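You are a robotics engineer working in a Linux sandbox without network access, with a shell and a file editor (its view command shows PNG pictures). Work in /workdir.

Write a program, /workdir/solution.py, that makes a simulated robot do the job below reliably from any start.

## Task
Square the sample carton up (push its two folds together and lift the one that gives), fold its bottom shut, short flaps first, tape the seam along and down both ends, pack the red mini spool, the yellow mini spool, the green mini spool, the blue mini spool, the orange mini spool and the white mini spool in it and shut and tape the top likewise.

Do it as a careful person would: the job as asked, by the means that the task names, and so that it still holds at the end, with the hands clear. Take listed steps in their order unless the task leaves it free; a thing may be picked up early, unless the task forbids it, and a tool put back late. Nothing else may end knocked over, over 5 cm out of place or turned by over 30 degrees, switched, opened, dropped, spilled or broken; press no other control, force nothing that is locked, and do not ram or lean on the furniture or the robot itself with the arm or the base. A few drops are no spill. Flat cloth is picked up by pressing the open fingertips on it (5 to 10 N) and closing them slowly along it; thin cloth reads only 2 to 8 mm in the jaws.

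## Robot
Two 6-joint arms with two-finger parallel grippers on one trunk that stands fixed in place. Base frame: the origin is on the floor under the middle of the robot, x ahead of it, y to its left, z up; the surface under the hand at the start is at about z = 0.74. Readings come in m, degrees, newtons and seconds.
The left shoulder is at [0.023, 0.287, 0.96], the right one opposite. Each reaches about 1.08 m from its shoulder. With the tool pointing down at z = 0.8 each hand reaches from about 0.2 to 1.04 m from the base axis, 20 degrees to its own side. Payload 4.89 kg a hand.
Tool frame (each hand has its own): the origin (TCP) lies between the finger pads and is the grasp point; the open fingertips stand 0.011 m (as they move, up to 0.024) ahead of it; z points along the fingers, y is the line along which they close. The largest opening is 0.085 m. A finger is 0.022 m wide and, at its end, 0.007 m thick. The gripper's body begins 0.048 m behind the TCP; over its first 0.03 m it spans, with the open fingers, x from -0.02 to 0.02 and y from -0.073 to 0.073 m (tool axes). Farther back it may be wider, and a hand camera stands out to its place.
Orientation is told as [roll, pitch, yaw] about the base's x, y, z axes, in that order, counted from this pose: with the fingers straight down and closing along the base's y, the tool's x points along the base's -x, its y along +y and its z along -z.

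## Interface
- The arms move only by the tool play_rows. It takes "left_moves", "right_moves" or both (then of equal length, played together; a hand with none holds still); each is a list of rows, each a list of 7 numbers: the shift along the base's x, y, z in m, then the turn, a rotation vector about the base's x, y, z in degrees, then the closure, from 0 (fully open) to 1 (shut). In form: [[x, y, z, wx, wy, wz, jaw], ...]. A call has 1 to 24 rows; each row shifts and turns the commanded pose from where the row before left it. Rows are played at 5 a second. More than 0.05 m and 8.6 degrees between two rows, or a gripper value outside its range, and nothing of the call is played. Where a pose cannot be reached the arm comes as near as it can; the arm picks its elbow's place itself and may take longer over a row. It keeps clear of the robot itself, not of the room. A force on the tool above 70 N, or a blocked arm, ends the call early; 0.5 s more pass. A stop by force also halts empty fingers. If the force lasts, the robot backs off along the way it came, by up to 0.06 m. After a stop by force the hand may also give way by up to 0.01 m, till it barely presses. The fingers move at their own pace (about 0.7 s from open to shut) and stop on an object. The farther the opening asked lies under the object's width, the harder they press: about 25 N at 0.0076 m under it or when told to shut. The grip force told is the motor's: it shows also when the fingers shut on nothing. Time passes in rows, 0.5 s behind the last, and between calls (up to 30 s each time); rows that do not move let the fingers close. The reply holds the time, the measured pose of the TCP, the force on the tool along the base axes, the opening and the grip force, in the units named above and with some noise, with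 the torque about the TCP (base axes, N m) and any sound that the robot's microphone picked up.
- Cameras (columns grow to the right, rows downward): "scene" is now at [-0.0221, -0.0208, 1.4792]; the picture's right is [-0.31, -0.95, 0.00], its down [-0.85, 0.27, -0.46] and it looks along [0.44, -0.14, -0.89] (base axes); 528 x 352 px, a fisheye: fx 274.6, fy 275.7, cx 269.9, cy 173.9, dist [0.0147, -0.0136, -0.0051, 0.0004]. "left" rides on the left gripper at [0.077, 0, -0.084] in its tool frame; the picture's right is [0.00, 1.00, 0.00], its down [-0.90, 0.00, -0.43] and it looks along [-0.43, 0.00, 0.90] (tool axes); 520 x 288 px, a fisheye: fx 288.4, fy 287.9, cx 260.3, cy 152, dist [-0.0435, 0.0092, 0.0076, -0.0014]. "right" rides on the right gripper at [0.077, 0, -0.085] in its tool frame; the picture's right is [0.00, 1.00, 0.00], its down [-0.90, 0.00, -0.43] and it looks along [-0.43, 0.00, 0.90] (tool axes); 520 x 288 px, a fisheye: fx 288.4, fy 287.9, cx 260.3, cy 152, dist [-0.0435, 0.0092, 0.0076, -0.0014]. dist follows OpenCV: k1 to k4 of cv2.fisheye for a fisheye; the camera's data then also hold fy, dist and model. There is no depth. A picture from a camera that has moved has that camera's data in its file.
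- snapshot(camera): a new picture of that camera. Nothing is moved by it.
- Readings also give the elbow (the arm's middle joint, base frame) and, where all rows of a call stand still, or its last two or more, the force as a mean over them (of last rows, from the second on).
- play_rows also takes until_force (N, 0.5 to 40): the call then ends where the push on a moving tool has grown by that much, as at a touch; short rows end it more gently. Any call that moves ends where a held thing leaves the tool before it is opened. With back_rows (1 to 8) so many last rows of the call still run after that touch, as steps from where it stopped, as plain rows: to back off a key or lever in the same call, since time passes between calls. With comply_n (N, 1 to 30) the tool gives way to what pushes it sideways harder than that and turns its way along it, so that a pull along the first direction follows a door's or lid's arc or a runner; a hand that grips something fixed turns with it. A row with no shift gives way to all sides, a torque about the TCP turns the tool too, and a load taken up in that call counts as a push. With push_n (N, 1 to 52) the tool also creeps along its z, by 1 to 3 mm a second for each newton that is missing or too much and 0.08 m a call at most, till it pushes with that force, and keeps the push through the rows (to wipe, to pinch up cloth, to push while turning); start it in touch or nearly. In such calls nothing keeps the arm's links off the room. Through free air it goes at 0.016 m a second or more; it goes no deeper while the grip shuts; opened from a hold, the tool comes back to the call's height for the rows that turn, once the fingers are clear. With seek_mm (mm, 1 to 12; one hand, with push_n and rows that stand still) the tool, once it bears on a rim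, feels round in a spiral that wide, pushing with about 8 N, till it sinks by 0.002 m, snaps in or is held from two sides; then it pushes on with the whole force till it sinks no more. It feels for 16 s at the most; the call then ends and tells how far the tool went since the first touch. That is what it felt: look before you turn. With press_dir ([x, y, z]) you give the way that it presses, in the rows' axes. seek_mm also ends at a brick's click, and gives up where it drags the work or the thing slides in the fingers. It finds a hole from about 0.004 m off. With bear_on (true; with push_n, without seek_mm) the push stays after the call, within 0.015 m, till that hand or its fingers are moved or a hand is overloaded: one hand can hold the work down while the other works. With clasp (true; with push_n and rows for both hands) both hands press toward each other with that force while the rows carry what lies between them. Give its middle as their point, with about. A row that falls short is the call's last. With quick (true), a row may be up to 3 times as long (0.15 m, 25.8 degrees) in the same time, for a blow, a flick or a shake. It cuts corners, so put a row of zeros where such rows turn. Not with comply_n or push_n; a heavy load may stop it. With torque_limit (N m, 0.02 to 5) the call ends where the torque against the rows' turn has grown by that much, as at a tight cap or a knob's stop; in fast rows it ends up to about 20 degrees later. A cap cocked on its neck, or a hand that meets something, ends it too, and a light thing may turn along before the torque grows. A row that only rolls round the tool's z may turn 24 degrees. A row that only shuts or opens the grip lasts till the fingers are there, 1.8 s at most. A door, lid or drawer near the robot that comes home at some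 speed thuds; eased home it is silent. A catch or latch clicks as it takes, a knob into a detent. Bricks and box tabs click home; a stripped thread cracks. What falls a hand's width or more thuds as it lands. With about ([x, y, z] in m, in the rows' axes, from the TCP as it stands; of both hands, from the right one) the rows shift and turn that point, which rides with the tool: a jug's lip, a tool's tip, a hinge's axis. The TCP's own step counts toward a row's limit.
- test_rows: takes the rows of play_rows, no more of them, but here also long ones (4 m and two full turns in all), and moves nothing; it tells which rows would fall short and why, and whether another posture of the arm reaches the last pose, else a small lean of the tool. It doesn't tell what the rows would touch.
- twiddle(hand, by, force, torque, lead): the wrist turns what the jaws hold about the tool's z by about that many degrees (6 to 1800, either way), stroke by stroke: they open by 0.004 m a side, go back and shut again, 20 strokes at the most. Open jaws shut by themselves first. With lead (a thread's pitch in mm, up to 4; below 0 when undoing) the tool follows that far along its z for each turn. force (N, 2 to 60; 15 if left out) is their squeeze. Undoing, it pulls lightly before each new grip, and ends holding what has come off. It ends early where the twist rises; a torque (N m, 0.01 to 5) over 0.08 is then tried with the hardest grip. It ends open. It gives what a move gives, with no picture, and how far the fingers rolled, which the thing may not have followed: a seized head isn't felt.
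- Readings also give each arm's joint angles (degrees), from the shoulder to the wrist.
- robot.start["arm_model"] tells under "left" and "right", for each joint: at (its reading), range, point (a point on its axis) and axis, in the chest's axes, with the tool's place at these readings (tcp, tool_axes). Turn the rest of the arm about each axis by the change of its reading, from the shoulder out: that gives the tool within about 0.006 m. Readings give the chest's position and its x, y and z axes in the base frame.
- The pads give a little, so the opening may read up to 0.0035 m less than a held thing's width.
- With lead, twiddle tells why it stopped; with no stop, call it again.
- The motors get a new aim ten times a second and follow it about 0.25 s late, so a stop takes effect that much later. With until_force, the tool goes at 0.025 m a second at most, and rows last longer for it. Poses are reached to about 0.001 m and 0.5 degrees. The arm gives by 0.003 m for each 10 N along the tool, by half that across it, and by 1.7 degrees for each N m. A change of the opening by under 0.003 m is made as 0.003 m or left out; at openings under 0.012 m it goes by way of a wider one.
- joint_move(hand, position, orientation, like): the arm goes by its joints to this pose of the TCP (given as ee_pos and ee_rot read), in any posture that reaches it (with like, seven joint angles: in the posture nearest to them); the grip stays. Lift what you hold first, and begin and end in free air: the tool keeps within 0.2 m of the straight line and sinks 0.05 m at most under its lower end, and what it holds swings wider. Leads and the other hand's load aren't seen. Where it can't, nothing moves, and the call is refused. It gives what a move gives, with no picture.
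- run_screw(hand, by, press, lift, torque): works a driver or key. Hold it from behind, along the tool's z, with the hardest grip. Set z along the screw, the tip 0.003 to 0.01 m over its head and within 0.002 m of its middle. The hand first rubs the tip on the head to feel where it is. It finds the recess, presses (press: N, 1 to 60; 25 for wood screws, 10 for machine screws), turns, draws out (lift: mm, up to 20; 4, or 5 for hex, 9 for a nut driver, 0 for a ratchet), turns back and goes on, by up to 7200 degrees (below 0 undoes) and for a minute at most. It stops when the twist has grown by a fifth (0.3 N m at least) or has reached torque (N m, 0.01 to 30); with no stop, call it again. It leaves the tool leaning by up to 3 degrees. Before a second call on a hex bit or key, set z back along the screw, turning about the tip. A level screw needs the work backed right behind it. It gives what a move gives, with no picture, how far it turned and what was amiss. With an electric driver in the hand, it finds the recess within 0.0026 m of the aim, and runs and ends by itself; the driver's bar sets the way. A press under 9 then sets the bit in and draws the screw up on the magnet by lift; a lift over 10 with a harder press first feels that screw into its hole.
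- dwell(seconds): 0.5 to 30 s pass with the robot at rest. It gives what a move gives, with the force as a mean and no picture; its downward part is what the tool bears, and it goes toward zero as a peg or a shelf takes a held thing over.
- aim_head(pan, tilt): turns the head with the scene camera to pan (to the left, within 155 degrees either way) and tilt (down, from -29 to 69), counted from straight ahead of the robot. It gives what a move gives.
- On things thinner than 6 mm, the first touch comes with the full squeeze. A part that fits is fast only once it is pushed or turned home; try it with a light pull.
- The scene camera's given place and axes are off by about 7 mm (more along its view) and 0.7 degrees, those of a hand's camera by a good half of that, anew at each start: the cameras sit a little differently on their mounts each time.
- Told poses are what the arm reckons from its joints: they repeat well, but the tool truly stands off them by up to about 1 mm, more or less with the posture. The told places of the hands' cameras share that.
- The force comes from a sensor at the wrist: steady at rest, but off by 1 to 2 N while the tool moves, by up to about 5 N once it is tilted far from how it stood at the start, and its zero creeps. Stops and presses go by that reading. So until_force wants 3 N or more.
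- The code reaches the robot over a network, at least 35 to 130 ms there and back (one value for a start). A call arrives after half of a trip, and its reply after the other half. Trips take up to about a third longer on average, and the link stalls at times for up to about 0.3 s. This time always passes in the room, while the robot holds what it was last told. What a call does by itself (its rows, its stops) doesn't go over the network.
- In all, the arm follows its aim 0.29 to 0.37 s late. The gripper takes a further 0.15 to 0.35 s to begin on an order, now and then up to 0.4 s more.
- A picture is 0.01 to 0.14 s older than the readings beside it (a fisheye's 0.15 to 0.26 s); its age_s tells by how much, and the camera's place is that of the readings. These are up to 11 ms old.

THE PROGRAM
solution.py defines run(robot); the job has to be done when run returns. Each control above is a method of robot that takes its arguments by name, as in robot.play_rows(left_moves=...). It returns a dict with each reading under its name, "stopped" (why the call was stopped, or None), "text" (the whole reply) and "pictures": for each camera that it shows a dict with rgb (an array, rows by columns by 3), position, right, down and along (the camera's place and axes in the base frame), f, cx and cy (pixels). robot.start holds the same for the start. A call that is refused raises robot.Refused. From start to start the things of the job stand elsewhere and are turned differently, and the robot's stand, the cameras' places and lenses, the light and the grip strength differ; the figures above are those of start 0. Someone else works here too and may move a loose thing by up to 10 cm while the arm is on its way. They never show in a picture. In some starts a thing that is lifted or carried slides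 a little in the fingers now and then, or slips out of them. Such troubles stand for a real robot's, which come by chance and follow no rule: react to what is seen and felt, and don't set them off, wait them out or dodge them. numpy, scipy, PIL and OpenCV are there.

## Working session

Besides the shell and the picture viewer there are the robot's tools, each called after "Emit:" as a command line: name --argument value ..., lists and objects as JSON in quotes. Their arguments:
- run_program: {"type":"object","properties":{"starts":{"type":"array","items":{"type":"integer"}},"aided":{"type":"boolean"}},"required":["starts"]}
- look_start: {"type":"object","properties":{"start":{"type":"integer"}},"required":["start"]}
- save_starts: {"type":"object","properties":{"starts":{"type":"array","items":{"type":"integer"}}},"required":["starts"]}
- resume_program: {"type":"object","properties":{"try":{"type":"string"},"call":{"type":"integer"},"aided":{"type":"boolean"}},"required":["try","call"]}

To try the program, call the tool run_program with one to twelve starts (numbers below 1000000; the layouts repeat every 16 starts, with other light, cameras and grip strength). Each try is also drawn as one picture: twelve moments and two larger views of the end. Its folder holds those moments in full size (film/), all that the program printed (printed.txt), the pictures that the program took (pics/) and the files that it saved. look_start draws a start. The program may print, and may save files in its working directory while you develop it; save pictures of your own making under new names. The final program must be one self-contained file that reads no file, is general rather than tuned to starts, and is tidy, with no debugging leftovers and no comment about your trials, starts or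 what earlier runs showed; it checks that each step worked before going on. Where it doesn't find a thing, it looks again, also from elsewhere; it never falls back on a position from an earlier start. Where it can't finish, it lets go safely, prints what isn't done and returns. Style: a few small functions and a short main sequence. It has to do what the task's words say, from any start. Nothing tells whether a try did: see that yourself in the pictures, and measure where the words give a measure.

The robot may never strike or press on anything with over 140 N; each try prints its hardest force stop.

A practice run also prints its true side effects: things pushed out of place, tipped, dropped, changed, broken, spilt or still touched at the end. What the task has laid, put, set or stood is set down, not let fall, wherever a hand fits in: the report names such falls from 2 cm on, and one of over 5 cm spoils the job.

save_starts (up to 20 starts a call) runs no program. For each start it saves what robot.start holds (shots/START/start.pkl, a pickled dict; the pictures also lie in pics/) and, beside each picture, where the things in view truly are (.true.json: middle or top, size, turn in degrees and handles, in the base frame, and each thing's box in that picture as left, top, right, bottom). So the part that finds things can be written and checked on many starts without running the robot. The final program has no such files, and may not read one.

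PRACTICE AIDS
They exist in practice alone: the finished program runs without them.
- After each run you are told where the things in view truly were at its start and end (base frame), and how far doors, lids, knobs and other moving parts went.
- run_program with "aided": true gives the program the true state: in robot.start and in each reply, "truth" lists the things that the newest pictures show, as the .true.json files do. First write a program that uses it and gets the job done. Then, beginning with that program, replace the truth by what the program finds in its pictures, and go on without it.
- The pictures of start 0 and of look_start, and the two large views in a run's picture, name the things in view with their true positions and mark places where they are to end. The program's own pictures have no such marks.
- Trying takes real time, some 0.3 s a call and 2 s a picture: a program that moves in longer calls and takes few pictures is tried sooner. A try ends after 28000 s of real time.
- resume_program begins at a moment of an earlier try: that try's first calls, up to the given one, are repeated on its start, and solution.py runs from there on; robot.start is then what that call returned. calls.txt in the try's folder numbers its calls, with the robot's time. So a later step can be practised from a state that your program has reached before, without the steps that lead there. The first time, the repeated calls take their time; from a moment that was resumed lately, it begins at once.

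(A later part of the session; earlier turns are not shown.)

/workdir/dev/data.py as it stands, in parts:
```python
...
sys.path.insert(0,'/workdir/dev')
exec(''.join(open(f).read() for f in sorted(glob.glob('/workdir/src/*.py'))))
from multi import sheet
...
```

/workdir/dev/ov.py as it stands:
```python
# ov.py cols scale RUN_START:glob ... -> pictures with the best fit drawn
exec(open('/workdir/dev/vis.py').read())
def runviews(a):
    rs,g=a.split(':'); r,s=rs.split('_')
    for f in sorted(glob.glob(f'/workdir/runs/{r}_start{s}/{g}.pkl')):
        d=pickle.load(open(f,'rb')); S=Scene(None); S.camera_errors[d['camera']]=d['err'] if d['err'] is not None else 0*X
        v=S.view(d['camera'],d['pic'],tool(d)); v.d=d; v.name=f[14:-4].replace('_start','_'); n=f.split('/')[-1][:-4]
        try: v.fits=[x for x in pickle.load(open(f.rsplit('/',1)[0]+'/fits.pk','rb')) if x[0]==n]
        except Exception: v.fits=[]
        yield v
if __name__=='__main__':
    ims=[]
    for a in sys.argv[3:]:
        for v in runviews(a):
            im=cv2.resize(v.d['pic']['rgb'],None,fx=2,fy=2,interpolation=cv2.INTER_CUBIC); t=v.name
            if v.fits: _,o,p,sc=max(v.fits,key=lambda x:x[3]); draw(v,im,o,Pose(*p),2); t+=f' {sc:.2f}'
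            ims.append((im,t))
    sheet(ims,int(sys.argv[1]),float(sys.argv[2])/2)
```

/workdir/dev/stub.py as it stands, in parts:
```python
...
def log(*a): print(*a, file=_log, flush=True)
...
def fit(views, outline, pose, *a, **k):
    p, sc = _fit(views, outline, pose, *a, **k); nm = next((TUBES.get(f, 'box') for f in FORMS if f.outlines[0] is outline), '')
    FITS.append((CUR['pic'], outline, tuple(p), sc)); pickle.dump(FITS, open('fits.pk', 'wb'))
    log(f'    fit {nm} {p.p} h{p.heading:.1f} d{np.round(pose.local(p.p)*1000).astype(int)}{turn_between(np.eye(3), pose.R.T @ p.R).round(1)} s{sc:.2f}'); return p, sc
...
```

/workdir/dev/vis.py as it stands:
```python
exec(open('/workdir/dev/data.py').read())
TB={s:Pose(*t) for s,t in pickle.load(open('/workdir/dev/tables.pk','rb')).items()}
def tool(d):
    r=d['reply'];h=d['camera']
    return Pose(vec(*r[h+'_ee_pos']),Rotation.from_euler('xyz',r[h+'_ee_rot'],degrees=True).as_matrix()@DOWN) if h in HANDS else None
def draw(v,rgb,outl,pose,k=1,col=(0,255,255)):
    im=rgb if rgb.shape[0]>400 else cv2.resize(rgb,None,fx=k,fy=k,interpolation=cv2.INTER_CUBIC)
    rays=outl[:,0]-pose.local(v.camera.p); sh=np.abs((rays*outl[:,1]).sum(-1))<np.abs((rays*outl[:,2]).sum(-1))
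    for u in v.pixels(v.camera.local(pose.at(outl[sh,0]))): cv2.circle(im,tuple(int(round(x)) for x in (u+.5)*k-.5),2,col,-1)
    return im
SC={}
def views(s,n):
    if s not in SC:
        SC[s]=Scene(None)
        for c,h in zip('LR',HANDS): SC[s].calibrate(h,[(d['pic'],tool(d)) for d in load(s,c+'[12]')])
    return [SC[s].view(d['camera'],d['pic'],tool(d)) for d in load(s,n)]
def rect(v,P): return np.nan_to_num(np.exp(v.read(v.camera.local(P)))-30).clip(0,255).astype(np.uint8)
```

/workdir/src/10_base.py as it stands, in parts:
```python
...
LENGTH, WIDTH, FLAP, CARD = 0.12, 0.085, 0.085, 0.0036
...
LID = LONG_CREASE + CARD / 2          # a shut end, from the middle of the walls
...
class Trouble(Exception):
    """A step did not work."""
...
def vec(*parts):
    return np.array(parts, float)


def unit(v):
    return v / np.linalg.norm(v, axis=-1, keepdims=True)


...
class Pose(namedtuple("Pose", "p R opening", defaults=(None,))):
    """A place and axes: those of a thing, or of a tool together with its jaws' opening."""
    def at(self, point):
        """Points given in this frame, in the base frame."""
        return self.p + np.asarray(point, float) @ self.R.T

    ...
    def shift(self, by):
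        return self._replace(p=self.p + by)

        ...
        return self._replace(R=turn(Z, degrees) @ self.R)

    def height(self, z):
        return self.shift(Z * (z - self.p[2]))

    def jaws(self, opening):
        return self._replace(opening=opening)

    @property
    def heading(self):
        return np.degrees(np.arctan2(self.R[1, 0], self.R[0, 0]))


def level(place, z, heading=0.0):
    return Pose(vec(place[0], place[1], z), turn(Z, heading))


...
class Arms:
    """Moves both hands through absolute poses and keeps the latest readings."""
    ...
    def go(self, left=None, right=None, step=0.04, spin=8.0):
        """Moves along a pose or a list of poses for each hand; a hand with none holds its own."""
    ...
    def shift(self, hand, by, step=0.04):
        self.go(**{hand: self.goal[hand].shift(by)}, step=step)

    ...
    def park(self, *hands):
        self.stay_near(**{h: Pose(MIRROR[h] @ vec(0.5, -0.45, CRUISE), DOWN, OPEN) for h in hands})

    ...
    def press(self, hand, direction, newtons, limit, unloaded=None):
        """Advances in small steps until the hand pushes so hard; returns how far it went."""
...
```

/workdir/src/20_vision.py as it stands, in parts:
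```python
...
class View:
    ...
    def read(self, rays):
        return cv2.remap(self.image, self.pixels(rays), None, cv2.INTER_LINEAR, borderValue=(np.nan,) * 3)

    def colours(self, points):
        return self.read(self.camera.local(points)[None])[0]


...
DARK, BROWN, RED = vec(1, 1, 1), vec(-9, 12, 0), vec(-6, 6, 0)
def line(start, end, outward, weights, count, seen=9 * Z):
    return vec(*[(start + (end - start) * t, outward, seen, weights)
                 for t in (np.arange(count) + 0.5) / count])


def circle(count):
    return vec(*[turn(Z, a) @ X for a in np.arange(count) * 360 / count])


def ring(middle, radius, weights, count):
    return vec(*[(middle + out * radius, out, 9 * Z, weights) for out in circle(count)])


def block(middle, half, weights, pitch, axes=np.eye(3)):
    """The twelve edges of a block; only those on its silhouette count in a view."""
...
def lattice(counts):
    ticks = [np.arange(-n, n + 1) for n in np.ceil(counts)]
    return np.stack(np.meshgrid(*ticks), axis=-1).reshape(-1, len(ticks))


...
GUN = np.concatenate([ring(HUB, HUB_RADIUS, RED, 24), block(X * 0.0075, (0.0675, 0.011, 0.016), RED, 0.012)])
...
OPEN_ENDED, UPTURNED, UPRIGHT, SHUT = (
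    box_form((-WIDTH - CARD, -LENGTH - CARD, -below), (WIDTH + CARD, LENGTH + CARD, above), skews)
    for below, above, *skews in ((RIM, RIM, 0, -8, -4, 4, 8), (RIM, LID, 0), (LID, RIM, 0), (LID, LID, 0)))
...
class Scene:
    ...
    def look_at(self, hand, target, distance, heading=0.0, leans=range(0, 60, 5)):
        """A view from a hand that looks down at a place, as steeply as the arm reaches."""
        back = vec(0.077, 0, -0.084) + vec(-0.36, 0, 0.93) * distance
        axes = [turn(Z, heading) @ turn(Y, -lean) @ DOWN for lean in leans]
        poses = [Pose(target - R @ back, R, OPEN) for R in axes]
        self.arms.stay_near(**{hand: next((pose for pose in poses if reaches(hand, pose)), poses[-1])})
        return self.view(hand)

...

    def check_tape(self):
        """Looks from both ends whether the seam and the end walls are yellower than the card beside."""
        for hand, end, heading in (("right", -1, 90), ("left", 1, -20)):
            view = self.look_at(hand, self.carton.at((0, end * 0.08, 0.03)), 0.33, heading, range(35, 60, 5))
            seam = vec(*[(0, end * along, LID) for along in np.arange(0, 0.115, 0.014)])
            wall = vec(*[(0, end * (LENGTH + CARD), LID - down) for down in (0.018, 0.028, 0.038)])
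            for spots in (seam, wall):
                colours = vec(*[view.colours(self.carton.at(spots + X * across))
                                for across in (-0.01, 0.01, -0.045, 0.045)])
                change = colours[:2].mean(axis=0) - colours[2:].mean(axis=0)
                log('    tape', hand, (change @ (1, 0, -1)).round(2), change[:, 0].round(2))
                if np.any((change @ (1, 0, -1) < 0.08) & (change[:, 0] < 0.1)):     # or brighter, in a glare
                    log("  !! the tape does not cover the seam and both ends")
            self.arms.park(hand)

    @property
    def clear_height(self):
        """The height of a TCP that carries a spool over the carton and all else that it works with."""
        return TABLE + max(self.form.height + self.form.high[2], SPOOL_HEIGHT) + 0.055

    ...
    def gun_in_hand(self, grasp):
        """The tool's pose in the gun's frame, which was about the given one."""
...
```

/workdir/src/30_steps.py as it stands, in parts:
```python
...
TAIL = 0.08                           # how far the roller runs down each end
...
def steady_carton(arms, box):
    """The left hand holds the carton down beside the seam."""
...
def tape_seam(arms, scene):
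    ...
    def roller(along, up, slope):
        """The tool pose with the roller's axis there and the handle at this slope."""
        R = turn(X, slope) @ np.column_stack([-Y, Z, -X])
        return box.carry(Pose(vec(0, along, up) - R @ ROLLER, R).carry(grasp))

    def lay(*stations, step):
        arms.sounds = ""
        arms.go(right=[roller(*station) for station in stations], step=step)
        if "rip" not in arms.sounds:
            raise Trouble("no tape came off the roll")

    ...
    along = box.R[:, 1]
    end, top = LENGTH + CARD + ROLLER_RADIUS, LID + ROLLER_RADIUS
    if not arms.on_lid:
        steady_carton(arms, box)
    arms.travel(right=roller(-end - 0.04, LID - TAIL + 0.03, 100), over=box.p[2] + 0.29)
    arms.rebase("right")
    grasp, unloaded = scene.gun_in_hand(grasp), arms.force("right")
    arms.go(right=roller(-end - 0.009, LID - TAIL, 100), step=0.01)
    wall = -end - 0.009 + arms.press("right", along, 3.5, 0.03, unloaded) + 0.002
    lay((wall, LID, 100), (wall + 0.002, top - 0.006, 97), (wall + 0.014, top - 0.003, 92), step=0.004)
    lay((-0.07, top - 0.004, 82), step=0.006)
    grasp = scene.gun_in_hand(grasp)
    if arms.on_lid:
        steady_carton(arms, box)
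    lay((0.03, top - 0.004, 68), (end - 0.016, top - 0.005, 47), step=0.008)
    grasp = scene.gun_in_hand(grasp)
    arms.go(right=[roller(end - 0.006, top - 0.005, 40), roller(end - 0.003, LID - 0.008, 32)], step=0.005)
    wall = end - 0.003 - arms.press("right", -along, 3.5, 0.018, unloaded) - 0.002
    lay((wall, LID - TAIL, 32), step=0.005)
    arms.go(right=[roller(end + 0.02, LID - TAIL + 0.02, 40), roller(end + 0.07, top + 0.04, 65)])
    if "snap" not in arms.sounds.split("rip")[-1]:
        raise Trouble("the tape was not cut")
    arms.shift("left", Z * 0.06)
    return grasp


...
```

```bash
cd /workdir
for s in 32 34 35 37 39 8; do echo == $s; grep -E '!!|thud' runs/042_start$s/log.txt | cut -c1-110; done; dev/sec 042_34 '## tape the top' 'not found' 170;  dev/sec 042_39 '## tape the top' 'not found' 170
```

```text
== 32
  !! the tape does not cover the seam and both ends
== 34
  !! the tape does not cover the seam and both ends
  !! 634.8 Trouble('the left hand lost what it carried')
  ! thud 677.1
679.3 put_in_sl.tr l[664 -115 984] e[0 0 0] F[0 2 2] o45  thud
  !! 684.5 Trouble('the left hand lost what it carried')
  ! thud 819.3
820.9 put_in_sl.tr l[703 -142 984] e[0 0 0] F[0 1 1] o45  thud
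  !! 825.9 Trouble('the left hand lost what it carried')
  ! thud 951.7
957.0 tape_seam.tr r[894 -300 977] e[0 0 0] F[-1 0 -2] o0  thud
  !! 957.0 Trouble('the gun does not sit well in the hand')
  !! 990.2 Trouble('the gun was not found')
  !! 1025.6 Trouble('the gun was not found')
  !! 1061.0 Trouble('the gun was not found')
== 35
  !! 309.7 Trouble('the right hand found nothing to press on')
  !! the tape does not cover the seam and both ends
  !! 645.5 Trouble('the left hand lost what it carried')
  !! 929.2 Trouble('no tape came off the roll')
  !! the tape does not cover the seam and both ends
== 37
  !! 35.3 Trouble('the blue spool is not where it was')
== 39
  !! 28.2 Trouble('the green spool is not where it was')
  !! the tape does not cover the seam and both ends
  !! the tape does not cover the seam and both ends
  !! 521.6 Trouble('the left hand lost what it carried')
  ! thud 831.9
841.0 tape_seam.tr r[930 -262 976] e[-1 0 -1] F[0 0 -2] o0  thud
  !! 841.0 Trouble('the gun does not sit well in the hand')
  !! 874.6 Trouble('the gun was not found')
  !! 912.4 Trouble('the gun was not found')
  !! 948.5 Trouble('the gun was not found')
== 8
  !! 735.9 Trouble('no tape came off the roll')
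## tape the top 921.8
931.0 look_at.st r[688 -323 1084] e[1 -2 2] F[0 0 -2] o85 
 # p058_find_carton ton[0.64, -0.234, 0.792] y146 t90 Kbf=90 fbf=90 Ktf=90 ltf=90 rtf=90 ftf=90 mid[ 0.6905 -0.1635 0.792 ]
 fit box [ 0.6949 -0.1652 0.7928] h56.0 d[ 1 -9 0][0. 0. 0.3] s0.48
940.1 take_gun.tr r[726 -687 868] e[0 0 -1] F[-1 -1 -2] o85 
 # p059_gun_under_hand ton[0.64, -0.234, 0.792] y146 t90 gun[0.679, -0.694, 0.769] y8 t0 Kbf=90 fbf=90 Ktf=90 ltf=90 rtf=90 mid[ 0.6905 -0.1635 0.792 ]
 fit [ 0.6804 -0.6924 0.769 ] h7.5 d[1 1 0][ 0. 0. -0.9] s0.65
942.9 take_gun. r[726 -686 770] e[0 0 0] F[-1 0 -1] o50 
944.5 take_gun.gr r[726 -686 769] e[0 0 0] F[-1 -1 -2] o22 
946.1 take_gun.sh r[725 -686 818] e[-1 0 -1] F[-1 0 -6] o22 
 ! stopped 951.7 stopped in row 22 (right hand): the held thing left the tool; the commanded pose is now the measured one
 ! thud 951.7
957.0 tape_seam.tr r[894 -300 977] e[0 0 0] F[-1 0 -2] o0 thud
 # p060_gun_in_hand ton[0.64, -0.234, 0.792] y146 t90 Kbf=90 fbf=90 Ktf=90 ltf=90 rtf=90 ftf=90 mid[ 0.6905 -0.1635 0.792 ]
 fit [ 0.9029 -0.3147 0.9046] h92.6 d[-16 1 -19][ 0. 13. -0.] s0.05
 !! 957.0 Trouble('the gun does not sit well in the hand')
959.0 let_go.gr r[894 -300 976] e[1 0 -1] F[-1 0 -2] o30 
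960.7 let_go. r[879 -333 1011] e[0 0 0] F[0 0 -2] o30 
964.1 let_go.pa r[500 -450 1079] e[0 0 -1] F[0 0 0] o85 
## tape the top 964.1
967.7 look_at.st r[694 -326 1083] e[-1 -1 1] F[-1 0 0] o85 
 # p061_find_carton ton[0.64, -0.234, 0.792] y146 t90 Kbf=90 fbf=90 Ktf=90 ltf=90 rtf=90 ftf=90 mid[ 0.6905 -0.1635 0.792 ]
 fit box [ 0.6951 -0.1642 0.7928] h55.7 d[1 0 0][ 0. 0. -0.3] s0.50
977.0 take_gun.tr r[726 -686 870] e[0 1 1] F[-1 0 -1] o85 
 # p062_gun_under_hand ton[0.64, -0.234, 0.792] y146 t90 Kbf=90 lbf=90 fbf=90 Ktf=90 ltf=90 rtf=90 mid[ 0.6905 -0.1635 0.792 ]
 fit [ 0.7844 -0.7846 0.769 ] h-16.7 d[ 91 -105 0][ 0. 0. -24.2] s0.09
985.1 look_at.st r[731 -650 1102] e[0 -2 -1] F[0 -1 0] o85 
 # p063_find_gun ton[0.64, -0.234, 0.792] y146 t90 Kbf=90 fbf=90 Ktf=90 ltf=90 rtf=90 ftf=90 mid[ 0.691 -0.1635 0.792 ]
 fit [ 0.6434 -1.0044 0.769 ] h-90.9 d[ -77 -304 0][ -0. -0. -98.4] s0.22
990.2 look_at.st r[700 -709 1223] e[0 0 0] F[0 0 -1] o85 
 # p064_find_gun ton[0.64, -0.234, 0.792] y146 t90 Kbf=90 fbf=90 Ktf=90 ltf=90 rtf=90 ftf=90 mid[ 0.691 -0.1635 0.792 ]
 fit [ 0.6815 -0.9654 0.769 ] h-90.4 d[ -35 -271 0][ -0. -0. -97.9] s0.19
## tape the top 804.5
813.7 look_at.st r[730 -281 1083] e[2 1 1] F[0 1 -1] o85 
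 # p050_find_carton ton[0.68, -0.195, 0.792] y146 t90 Kbf=90 rbf=90 fbf=90 Ktf=90 rtf=90 ftf=90 mid[ 0.7305 -0.1245 0.792 ]
 fit box [ 0.7314 -0.1291 0.7928] h56.3 d[-4 -7 0][0. 0. 0.8] s0.46
823.1 take_gun.tr r[790 -609 868] e[0 1 -1] F[0 1 0] o85 
 # p051_gun_under_hand ton[0.68, -0.195, 0.792] y146 t90 gun[0.747, -0.613, 0.769] y4 t0 Kbf=90 rbf=90 fbf=90 Ktf=90 ltf=90 mid[ 0.7305 -0.1245 0.792 ]
 fit [ 0.7436 -0.6125 0.769 ] h3.7 d[-1 0 0][ 0. 0. -0.8] s0.67
825.8 take_gun. r[790 -610 769] e[0 0 0] F[0 1 0] o50 
827.6 take_gun.gr r[789 -610 769] e[0 0 0] F[1 0 2] o22 
829.1 take_gun.sh r[789 -610 819] e[0 0 0] F[0 1 -5] o22 
 ! stopped 831.9 stopped in row 8 (right hand): the held thing left the tool; the commanded pose is now the measured one
 ! thud 831.9
841.0 tape_seam.tr r[930 -262 976] e[-1 0 -1] F[0 0 -2] o0 thud
 # p052_gun_in_hand ton[0.68, -0.195, 0.792] y146 t90 Kbf=90 rbf=90 fbf=90 Ktf=90 ltf=90 ftf=90 mid[ 0.7305 -0.1245 0.792 ]
 fit [ 0.9339 -0.2778 0.906 ] h-161.8 d[-18 -3 -15][ -0. -12.6 -0. ] s0.07
 !! 841.0 Trouble('the gun does not sit well in the hand')
842.8 let_go.gr r[931 -262 976] e[0 0 0] F[0 -1 -2] o30 
844.3 let_go. r[915 -295 1010] e[0 0 0] F[0 0 -2] o30 
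848.1 let_go.pa r[500 -450 1079] e[0 0 -1] F[-1 0 -1] o85 
## tape the top 848.1
851.5 look_at.st r[731 -289 1083] e[0 0 1] F[-1 0 -1] o85 
 # p053_find_carton ton[0.68, -0.195, 0.792] y146 t90 Kbf=90 rbf=90 fbf=90 Ktf=90 rtf=90 ftf=90 mid[ 0.7305 -0.1245 0.792 ]
 fit box [ 0.7309 -0.1283 0.7928] h55.8 d[0 1 0][ 0. 0. -0.5] s0.48
860.9 take_gun.tr r[789 -610 867] e[0 -1 -2] F[0 1 -1] o85 
 # p054_gun_under_hand ton[0.68, -0.195, 0.792] y146 t90 Kbf=90 lbf=90 rbf=90 fbf=90 Ktf=90 ltf=90 mid[ 0.7305 -0.1245 0.792 ]
 fit [ 0.8109 -0.7201 0.769 ] h-20.6 d[ 60 -112 0][ 0. 0. -24.3] s0.13
869.2 look_at.st r[796 -577 1102] e[-1 0 0] F[0 0 0] o85 
 # p055_find_gun ton[0.68, -0.195, 0.792] y146 t90 Kbf=90 rbf=90 fbf=90 Ktf=90 rtf=90 ftf=90 mid[ 0.7305 -0.1245 0.792 ]
 fit [ 0.7175 -0.7523 0.769 ] h173.7 d[ -35 -138 0][ 0. 0. 170.] s0.31
874.6 look_at.st r[767 -638 1223] e[1 0 0] F[0 0 0] o85 
 # p056_find_gun ton[0.68, -0.195, 0.792] y146 t90 Kbf=90 rbf=90 fbf=90 Ktf=90 rtf=90 ftf=90 mid[ 0.7305 -0.1245 0.792 ]
 fit [ 0.7006 -0.7542 0.769 ] h-7.1 d[ -52 -139 0][ 0. 0. -10.8] s0.25
```

```bash
cd /workdir && python3 dev/ov.py 2 1.1 '042_34:p064*' '042_39:p055*'; for s in 34 35 39; do echo == $s; grep -E -B3 'stopped.*(left hand|right hand)' runs/042_start$s/log.txt | grep -E -A3 'take_spoo.gr' | grep -E 'stopped|take_spoo.gr|put_in' | cut -c1-75; done
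```

```text
== 34
623.1 take_spoo.gr l[645 166 767] e[0 0 0] F[0 0 1] o54 
  ! stopped 624.6 stopped in row 5 (left hand): the held thing left the too
672.8 take_spoo.gr l[646 165 768] e[0 0 1] F[-1 1 4] o54 
  ! stopped 677.1 stopped in row 19 (left hand): the held thing left the to
816.4 take_spoo.gr l[901 70 767] e[0 1 0] F[0 0 0] o54 
  ! stopped 819.3 stopped in row 12 (left hand): the held thing left the to
== 35
632.5 take_spoo.gr l[688 81 768] e[0 0 0] F[0 -1 0] o54 
  ! stopped 634.0 stopped in row 5 (left hand): the held thing left the too
== 39
511.3 take_spoo.gr l[690 148 767] e[0 0 0] F[-1 0 1] o54 
  ! stopped 513.1 stopped in row 6 (left hand): the held thing left the too
```

View /workdir/pics/v.png

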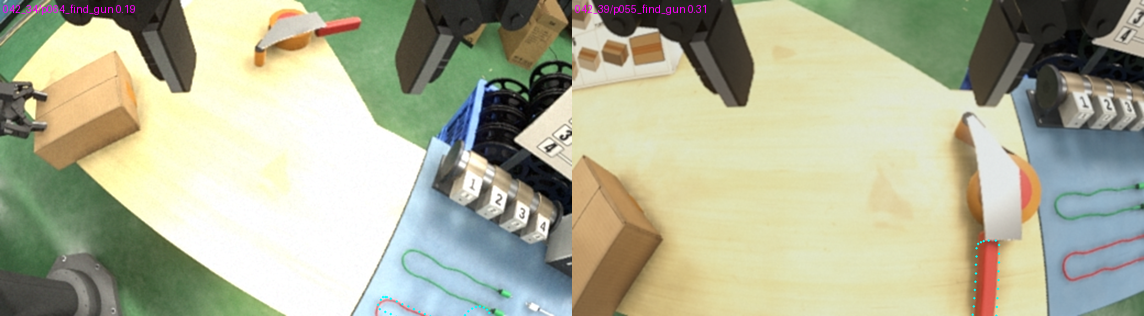

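```bash
cd /workdir
dev/sec 042_35 '## tape the bottom' '!!' 120 | grep -E 'tape_s|lay|find_c|fit box' | tail -12; echo; dev/sec 042_35 '## tape the top' '!!' 150 | grep -E 'tape_s|lay|find_c|fit' | sed 's/ton\[.*mid/mid/'; echo; dev/sec 042_8 '## tape the top' '!!' 150 | grep -E 'tape_s|lay|find_c|fit'| sed 's/ton\[.*mid/mid/'; grep -h -B1 'tape does not' runs/042_*/log.txt | grep '  tape' | cut -c1-150
```

```text
269.4 tape_seam.pr r[838 -358 1030] e[0 0 0] F[0 0 -5] o22 
270.4 tape_seam.pr r[836 -356 1030] e[0 0 1] F[3 -2 -4] o22 
278.7 lay. r[800 -331 1129] e[-2 1 3] F[0 -1 3] o22 rip, rip
281.8 lay. r[743 -290 1133] e[-1 1 4] F[1 -1 6] o22 rip, rip
299.9 lay. r[497 -120 1099] e[1 0 3] F[-1 0 0] o22 rip, rip, rip rip, rip
304.2 tape_seam. r[455 -91 1055] e[0 1 6] F[-1 2 6] o23 
305.1 tape_seam.pr r[457 -93 1054] e[0 1 6] F[-3 2 6] o23 
306.0 tape_seam.pr r[459 -95 1055] e[0 1 6] F[-3 2 6] o23 
306.9 tape_seam.pr r[462 -96 1054] e[0 1 6] F[-3 2 5] o23 
307.9 tape_seam.pr r[464 -98 1054] e[0 1 6] F[-3 3 5] o23 
308.8 tape_seam.pr r[467 -99 1054] e[0 1 6] F[-3 2 6] o24 rip
309.7 tape_seam.pr r[470 -101 1054] e[0 1 6] F[-3 2 6] o24 

 # p050_find_carton mid[ 0.6595 -0.2015 0.792 ]
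 fit box [ 0.6615 -0.2069 0.7928] h54.2 d[-5 -7 0][0. 0. 0.] s0.41
 fit [ 0.5982 -0.619 0.769 ] h12.7 d[2 2 0][ 0. 0. -1.2] s0.65
886.3 tape_seam.tr r[856 -348 977] e[0 -1 1] F[-1 0 -4] o22 
 fit [ 0.851 -0.3753 0.8912] h144.4 d[-2 0 -2][-0. 0.2 0. ] s0.59
888.5 tape_seam. r[830 -331 944] e[0 -1 0] F[0 -1 -4] o22 
889.4 tape_seam.pr r[827 -328 944] e[0 0 0] F[-1 0 -4] o22 
890.4 tape_seam.pr r[825 -327 944] e[0 0 0] F[0 0 -4] o22 
891.3 tape_seam.pr r[823 -325 944] e[0 0 -1] F[-1 -1 -4] o22 
892.2 tape_seam.pr r[821 -323 944] e[1 0 0] F[0 -1 -4] o22 
893.2 tape_seam.pr r[818 -321 944] e[1 0 0] F[1 -1 -4] o22 
894.1 tape_seam.pr r[816 -320 944] e[1 -1 -1] F[3 -3 -4] o22 
902.1 lay. r[782 -294 1043] e[0 1 2] F[0 0 3] o22 rip, rip, rip
905.5 lay. r[722 -252 1047] e[0 1 4] F[1 -1 5] o22 rip, rip
 fit [ 0.7385 -0.2948 0.9699] h-32.9 d[0 0 0][0. 0.6 0. ] s0.58
921.4 lay. r[480 -76 1014] e[0 1 3] F[-1 -1 0] o22 rip, rip, rip, rip rip, rip
 fit [ 0.5264 -0.1418 0.974 ] h-36.0 d[0 0 0][0. 0. 0.] s0.60
925.5 tape_seam. r[434 -43 971] e[-5 4 7] F[-14 10 13] o22 
929.2 lay. r[440 -47 895] e[-1 1 3] F[-1 2 4] o37 

 # p038_find_carton mid[ 0.6605 -0.195 0.792 ]
 fit box [ 0.664 -0.1973 0.7928] h54.8 d[ 3 -4 0][0. 0. 0.2] s0.50
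 fit [ 0.6453 -0.6629 0.769 ] h2.6 d[0 1 0][ 0. 0. -1.6] s0.67
715.6 tape_seam.tr r[859 -337 976] e[-1 -1 0] F[2 -3 -5] o22 
 fit [ 0.8505 -0.366 0.8892] h137.1 d[ 0 -2 2][-0. 1.5 -0. ] s0.58
717.9 tape_seam. r[837 -314 945] e[0 0 0] F[2 -3 -5] o22 
718.9 tape_seam.pr r[835 -312 946] e[0 0 0] F[2 -3 -6] o22 
720.1 tape_seam.pr r[832 -311 946] e[0 0 1] F[2 -4 -6] o22 
721.1 tape_seam.pr r[830 -309 945] e[0 0 0] F[2 -4 -6] o22 
722.3 tape_seam.pr r[827 -308 945] e[0 -1 0] F[2 -4 -6] o22 
723.3 tape_seam.pr r[825 -306 946] e[0 -1 1] F[3 -4 -6] o22 
724.3 tape_seam.pr r[823 -305 946] e[0 -2 1] F[5 -5 -5] o22 
732.5 lay. r[789 -281 1045] e[1 -2 4] F[9 -7 -1] o23 rip, snap, rip, rip, rip
735.9 lay. r[728 -236 1048] e[-1 1 4] F[3 -3 4] o22 
    tape left [ 0.51 -0.01 -0.01] [-0.05 -0.03 -0.04]
    tape left [-0.01  0.01  0.03  0.03  0.06  0.07  0.1   0.12  0.16] [0.08 0.08 0.08 0.08 0.07 0.06 0.07 0.08 0.06]
    tape left [0.04 0.07 0.1  0.13 0.16 0.17 0.2  0.23 0.26] [0.1  0.1  0.1  0.1  0.09 0.08 0.09 0.08 0.22]
    tape left [0.01 0.04 0.08 0.11 0.14 0.18 0.2  0.22 0.26] [0.09 0.09 0.09 0.09 0.09 0.08 0.07 0.07 0.05]
    tape left [-0.07 -0.04 -0.01  0.02  0.03  0.07  0.1   0.13  0.17] [0.04 0.05 0.05 0.06 0.06 0.06 0.06 0.06 0.05]
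    tape left [ 0.51 -0.01 -0.  ] [0.04 0.03 0.04]
```

```bash
cd /workdir && cat > /tmp/lw.py <<'E'
import re,sys,glob,numpy as np
for f in sorted(glob.glob(f'/workdir/runs/{sys.argv[1]}*/log.txt')):
    for sec in open(f).read().split('## ')[1:]:
        if not sec.startswith('tape'): continue
        L=sec.split('\n'); num=lambda s:np.array(re.findall(r'-?\d+\.?\d*',s),float)
        m=re.search(r'find_carton.*mid\[(.*)\]\n    fit box \[(.*?)\] h(\S+)',sec); o=''
        if m:
            h=np.radians(float(m[3])); d=num(m[2])-num(m[1]); o=f"errVU {1000*(d[0]*np.cos(h)+d[1]*np.sin(h)):.0f} {1000*(-d[0]*np.sin(h)+d[1]*np.cos(h)):.0f}"
        seq=[]
        for l in L:
            m=re.search(r' (lay\.|tape_seam\.\w*) r\[.*?\] e\[.*?\] F\[(.*?)\] o(\d+)(.*)',l)
            if m:
                F=num(m[2]); seq.append((m[1],f"{F@(-.82,.57,0):.0f},{F[2]:.0f}"+(f'o{m[3]}' if m[3]!='22' else '')+''.join(w[0] for w in re.findall(r'\w+',m[4]))))
            m=re.search(r'fit  \[.*d\[(.*?)\]\[(.*?)\]',l)
            if m and seq: seq.append(('g',f"<{num(m[1])[0]:.0f} {num(m[1])[1]:.0f} {num(m[1])[2]:.0f} {num(m[2])[1]:.0f}>"))
        out=[]
        for i,(k,s) in enumerate(seq): out.append('.' if k.endswith('pr') and i+1<len(seq) and seq[i+1][0]==k else s+' ')
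        print(f.split('start')[1][:-8],sec[9:12],o,''.join(out),' '.join(re.sub(r'\s+',' ',x) for x in re.findall(r'tape \w+ (\[[^\]]{5,22}\]) ',sec)))
E
python3 /tmp/lw.py 042; cp /tmp/lw.py dev/lw.py
```

```text
32 bot errVU 2 1 1,-4 <2 -1 0 -0> 1,-5 ....-3,-4 0,3rrr -0,5rr <0 0 0 0> 0,1rrrrr <0 0 0 0> 3,-4r 6,-4 7,-3r 1,-4s  [0.42 0.41 0.42] [0.49 0.49 0.5 ]
32 top errVU -0 -3 1,-4 <2 -1 0 0> 1,-4 .....-4,-4r -0,2rsrrr -0,4rr <0 -1 0 0> -1,3rrrrr <1 0 0 0> 13,15 4,-3r 0,-5s  [0.42 0.41 0.4 ] [ 0.51 -0.01 -0.01]
34 bot errVU 3 -2 0,-6 <1 1 -3 1> 1,-6 ....-4,-5 -1,1rrr -1,4rr <0 1 -1 0> 0,0rrrrr <1 2 0 -0> 13,9 7,-4r 0,-7s  [0.44 0.43 0.44] [0.51 0.52 0.5 ]
34 top errVU 1 -5 1,-2o0t <-16 1 -19 13>  
34 top errVU 2 -4  
34 top errVU 1 -4  
34 top errVU 1 -4  
35 bot errVU -3 -9 0,-4 <0 -1 1 -1> 0,-4 ......-4,-4 -1,3rr -1,6rr <0 -1 0 -1> 1,0rrrrr <0 0 1 -1> 2,6o23 .....4,6o24  
35 bot errVU -2 3 0,-4 <-2 0 0 -1> 0,-4 ...-5,-4 -1,2rrr 0,6rr <-1 0 1 -0> 2,2rrrrr <0 0 0 -0> 2,-7 .7,-7r 7,-7r 1,-6s  [0.22 0.2 0.2 ] [0.53 0.51 0.5 ]
35 top errVU -3 -5 1,-4 <-2 0 -2 0> -1,-4 .....-4,-4 0,3rrr -1,5rr <0 0 0 1> 0,0rrrrrr <0 0 0 0> 17,13 2,4o37  
35 top errVU -3 3 0,-4 <-1 0 -1 -1> -1,-4 ...-5,-4r -1,3rsrrr -1,6rr <0 0 0 0> -1,0rrrrr <0 1 1 -1> 2,-7 6,-7r 7,-6rsr 1,-6s  [0.1 0.1 0.14] [0.44 0.46 0.44]
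37 bot errVU 5 2 -0,-3 <-1 1 -1 0> 0,-2 ....-5,-3 -2,5rrr -1,8rr <0 1 0 -0> -0,5rrrrr <0 1 0 -0> 2,-2r 6,-2 9,-2r 1,-3s  [0.41 0.39 0.39] [0.48 0.48 0.49]
37 top errVU 3 -4 -0,-2 <0 0 0 -0> -0,-3 ......-6,-2r -1,5rsrrr -1,9rr <0 1 0 -0> -1,4rrrrrr <-1 1 0 -0> 14,17 6,-2rsr 0,-2s  [0.43 0.41 0.41] [0.41 0.4 0.4 ]
39 bot errVU -2 -1 -1,-6 <2 0 -1 0> 0,-5 .....-6,-5 -1,1rrr -1,3rr <-1 0 0 -0> -1,2rrrrr <-1 1 0 0> 12,12 2,-5r 1,-6s  [0.37 0.36 0.36] [ 0.51 -0.01 -0. ]
39 top errVU -3 -3 0,-2o0t <-18 -3 -15 -13>  
39 top errVU -3 -2  
39 top errVU -3 -2  
39 top errVU -3 -4  
8 bot errVU 1 2 -3,-5 <0 -1 2 1> -4,-5 ...-7,-5 -10,-2o23rrr -5,7r <-3 -1 5 -6> -2,-2rrrrr <-4 0 5 -4> -0,-7 3,-6r 3,-6o23r -3,-6s  [0.42 0.42 0.43] [0.47 0.47 0.47]
8 top errVU 0 -4 -3,-5 <0 -2 2 2> -3,-5 .....-7,-5 -11,-1o23rsrrr -4,4  
8 top errVU 0 -4 -3,-5 <0 -1 2 -1> -4,-6 .....-7,-5 -9,4rrr -5,5rr <0 -1 0 0> -3,0rrrrrr <0 0 0 0> 2,-7r 4,-6rsrr -3,-7s  [0.43 0.42 0.42] [0.44 0.47 0.47]
```

```bash
cd /workdir && cat > dev/ed.py <<'E'
B,V,S,M=['/workdir/src/'+n for n in('10_base.py','20_vision.py','30_steps.py','40_main.py')]
def sub(f,a,b):
    s=open(f).read(); assert s.count(a)==1,(f,a,s.count(a)); open(f,'w').write(s.replace(a,b))
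def span(f,a,b,new):
    s=open(f).read(); i=s.index(a); j=s.index(b,i+1); open(f,'w').write(s[:i]+new+s[j:])
E
python3 - <<'E'
exec(open('/workdir/dev/ed.py').read())
span(S,'    wall = -end - 0.009 + arms.press','    lay((wall, LID - TAIL, 32)','''    box = box.shift(along * (arms.press("right", along, 3.5, 0.033, unloaded) - 0.015))
    lay((-end + 0.008, LID, 100), (-end + 0.009, top - 0.002, 97), (-end + 0.017, top - 0.001, 94),
        (-end + 0.025, top - 0.004, 90), step=0.004)
    lay((-0.07, top - 0.004, 82), step=0.005)
    grasp = scene.gun_in_hand(grasp)
    if arms.on_lid:
        steady_carton(arms, box)
    lay((0.03, top - 0.0045, 68), (end - 0.016, top - 0.006, 47), step=0.008)
    grasp = scene.gun_in_hand(grasp)
    arms.go(right=[roller(end - 0.005, top - 0.007, 41), roller(end + 0.001, LID, 35),
                   roller(end + 0.001, LID - 0.006, 32)], step=0.005)
    wall = end - 0.001 - arms.press("right", -along, 3.5, 0.018, unloaded)
''')
span(V,'    def check_tape','    @property','''    def check_tape(self):
        """Looks from both ends whether the seam and the end walls are yellower than the card beside."""
        spots = vec(*[(0, along, LID) for along in np.linspace(-0.112, 0.112, 17)],
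                    *[(0, end * (LENGTH + CARD), LID - down) for end in (-1, 1) for down in (0.02, 0.03, 0.04)])
        taped = np.zeros(len(spots), bool)
        for hand, end, heading, lean in (("right", -1, 90, 35), ("left", 1, -20, 35),
                                         ("right", -1, 105, 15), ("left", 1, -55, 20)):
            view = self.look_at(hand, self.carton.at((0, end * 0.07, 0.03)), 0.33, heading, range(lean, 60, 5))
            tints = vec(*[view.colours(self.carton.at(spots + X * across)) @ (1, 0, -1)
                          for across in (-0.01, 0.01, -0.045, 0.045)])
            facing = (spots[:, 2] == LID) | (spots[:, 1] * end > 0)
            log('    tape', hand, (tints[:2].mean(axis=0) - tints[2:].mean(axis=0))[facing][-3:].round(2), (100*(tints[:2].mean(axis=0) - tints[2:].mean(axis=0))[:17]).round())
            taped |= facing & (tints[:2].mean(axis=0) - tints[2:].mean(axis=0) > 0.07)
            self.arms.park(hand)
            if taped.all():
                return
        raise Trouble("the tape does not cover the seam and both ends")

''')
E
cat > /tmp/c6.py <<'E'
exec(open('/workdir/dev/ov.py').read().split("if __name__")[0])
G=vec(0,0,.03-LID)+lattice((25,36,0))*.003
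rows=[]
for r in ('042_34','042_35','042_39','042_32','042_8','042_37'):
    maps=[]
    for v in runviews(r+':*find_carton'):
        _,o,p,sc=max(v.fits,key=lambda x:x[3]); p=Pose(*p)
        if o.shape==UPRIGHT.outlines[0].shape and np.allclose(o,UPRIGHT.outlines[0]) and abs(p.heading-55)<6: maps.append(v.colours(p.at(G)).reshape(73,51,3))
    out=[]
    for a,b in zip(maps,maps[1:]):
        k=np.ones((3,3)); b=b-np.median(b-a,axis=(0,1))
        d=np.maximum(b-cv2.dilate(a,k),cv2.erode(a,k)-b).max(-1); out.append(f'{(d>.1).sum()}/{(d>.15).sum()}/{(d>.2).sum()}')
    print(r,*out)
    if len(rows)<3: rows.append(np.hstack([np.clip((np.exp(m)-30)*2,0,255) for m in (maps+[maps[0]*0]*5)[:11]]))
cv2.imwrite('/workdir/pics/v.png',cv2.resize(np.vstack(rows).astype('uint8'),None,fx=2,fy=2)[...,::-1])
E
python3 /tmp/c6.py
```

```text
042_34 605/519/445 743/631/517 648/547/490 29/13/6 3/3/1 576/509/457 575/483/431 7/0/0 649/558/477
042_35 645/550/459 808/716/635 40/16/7 534/481/447 538/480/444 541/449/393 632/515/444
042_39 611/542/499 2/1/1 746/661/563 527/465/430 539/465/421 537/469/413 622/507/441
042_32 598/534/483 690/597/521 584/524/452 694/593/502 613/523/426 627/518/449
042_8 630/573/512 757/669/581 605/517/447 606/510/455 592/506/445 642/565/480
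042_37 617/531/463 668/560/471 566/505/458 566/509/468 559/472/417 641/521/443
```

View /workdir/pics/v.png

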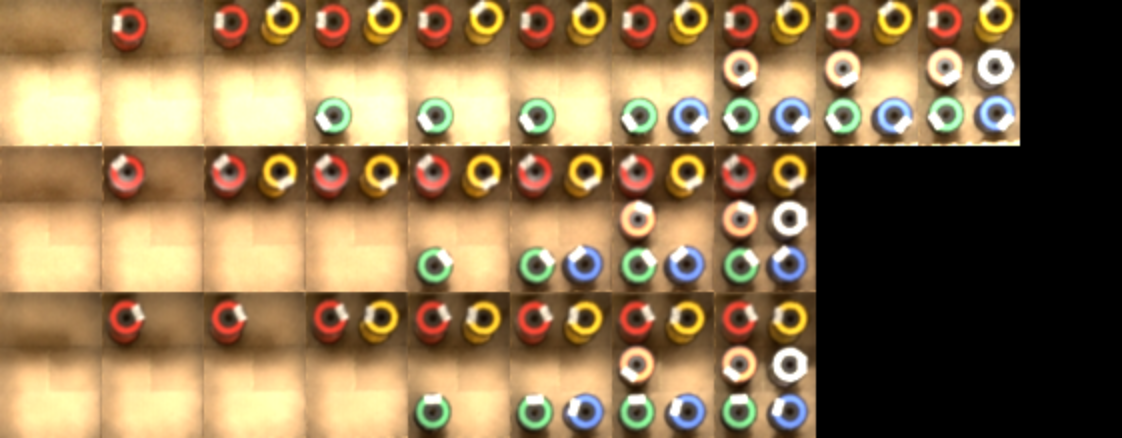

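```bash
cd /workdir
cat > /tmp/c7.py <<'E'
exec(open('/workdir/dev/ov.py').read().split("if __name__")[0])
FL=np.concatenate([ring(vec(.13,-.027,.018),.053,RED,24), block(X * 0.0075-Z*.004, (0.0675, 0.011, 0.016), RED, 0.012)])
o=[]
for a,c in (('042_39:p055*',(.75,-.7)),('042_39:p056*',(.75,-.7)),('042_34:p064*',(1.1,-.6)),('042_34:p063*',(1.1,-.6)),('042_39:p051*',(.75,-.7)),('042_39:p006*',(.75,-.7))):
    v=next(runviews(a)); r=[fit([v],x,level(c,.769),(.3,.35,0,0,0,180),.014) for x in (GUN,FL)]; print(a,[(p.p,round(p.heading),round(s,2)) for p,s in r])
    p=r[1][0]; G=vec(.09,0,.022)+lattice((170,100,0))*.001; m=np.clip(np.nan_to_num(np.exp(np.concatenate([v.colours(p.at(g)) for g in np.array_split(G,5)]))-30),0,255).reshape(201,341,3)[::-1].astype('uint8').copy()
    m[::50,::4]=0; m[::4,30::50]=0; o.append(m)
cv2.imwrite('/workdir/pics/v.png',np.hstack(o[:3])[...,::-1])
E
time python3 /tmp/c7.py
```

```text
042_39:p055* [(array([ 0.7176, -0.7521,  0.769 ]), 173, np.float64(0.31)), (array([ 0.7172, -0.7538,  0.769 ]), 173, np.float64(0.32))]
042_39:p056* [(array([ 0.7006, -0.7538,  0.769 ]), -8, np.float64(0.25)), (array([ 0.7023, -0.7573,  0.769 ]), -3, np.float64(0.28))]
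042_34:p064* [(array([ 1.2168, -0.5549,  0.769 ]), 143, np.float64(0.3)), (array([ 1.2199, -0.5501,  0.769 ]), -38, np.float64(0.31))]
042_34:p063* [(array([ 1.1171, -0.5068,  0.769 ]), 147, np.float64(0.24)), (array([ 1.1241, -0.5072,  0.769 ]), -34, np.float64(0.24))]
042_39:p051* [(array([ 0.7434, -0.6125,  0.769 ]), 4, np.float64(0.67)), (array([ 0.7408, -0.6357,  0.769 ]), 34, np.float64(0.21))]
042_39:p006* [(array([ 0.736, -0.616,  0.769]), 5, np.float64(0.45)), (array([ 0.7482, -0.6164,  0.769 ]), -174, np.float64(0.35))]
real	0m34.775s
user	0m37.488s
sys	0m0.752s
```

View /workdir/pics/v.png

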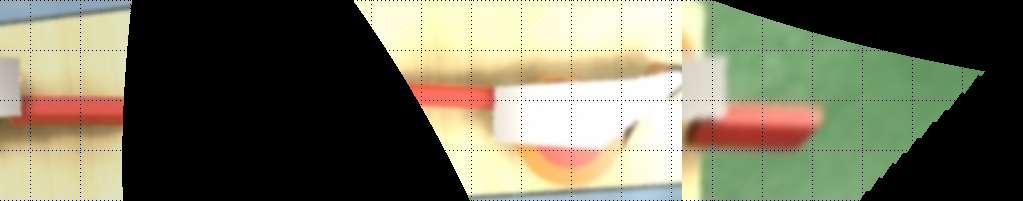

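```bash
cd /workdir && cat > /tmp/c7.py <<'E'
exec(open('/workdir/dev/ov.py').read().split("if __name__")[0])
PL = vec([0.058, -0.043], [0.185, -0.043], [0.242, 0.025], [0.228, 0.036], [0.19, 0.019], [0.058, 0.012])
PL = np.column_stack([PL,[.0265]*len(PL)])
FL=np.concatenate([ring(vec(.13,-.027,.021),.053,vec(-4,0,4),24)[14:23], block(X * -0.002-Z*.0025, (0.058, 0.011, 0.016), RED, 0.014)]+[line(a,b,unit(np.cross(b-a,Z)),vec(5,0,-5),round(np.linalg.norm(b-a)/.016)) for a,b in zip(PL,np.roll(PL,-1,0))])
o=[]
for a,c in (('042_39:p055*',(.75,-.7)),('042_39:p056*',(.75,-.7)),('042_34:p064*',(1.1,-.6)),('042_39:p006*',(.75,-.7))):
    v=next(runviews(a)); r=[fit([v],x,level(c,.769),(.25,.25,0,0,0,180),.014) for x in (FL,)]; print(a,[(p.p,round(p.heading),round(s,2)) for p,s in r])
    p=r[0][0]; G=vec(.09,0,.0265)+lattice((170,100,0))*.001; m=np.clip(np.nan_to_num(np.exp(np.concatenate([v.colours(p.at(g)) for g in np.array_split(G,5)]))-30),0,255).reshape(201,341,3)[::-1].astype('uint8').copy()
    m[::50,::4]=0; m[::4,30::50]=0; cv2.polylines(m,[np.int32(PL[:,:2]*(1000,-1000)+(80,100))],True,(0,0,255)); cv2.circle(m,(210,127),53,(0,160,0)); o.append(m)
cv2.imwrite('/workdir/pics/v.png',np.hstack(o[:3])[...,::-1])
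E
time python3 /tmp/c7.py
```

```text
042_39:p055* [(array([ 0.7198, -0.7534,  0.769 ]), -5, np.float64(0.4))]
042_39:p056* [(array([ 0.715 , -0.7564,  0.769 ]), -4, np.float64(0.37))]
042_34:p064* [(array([ 1.2308, -0.5602,  0.769 ]), 145, np.float64(0.35))]
042_39:p006* [(array([ 0.7351, -0.6164,  0.769 ]), -175, np.float64(0.31))]
real	0m9.854s
user	0m10.454s
sys	0m0.335s
```

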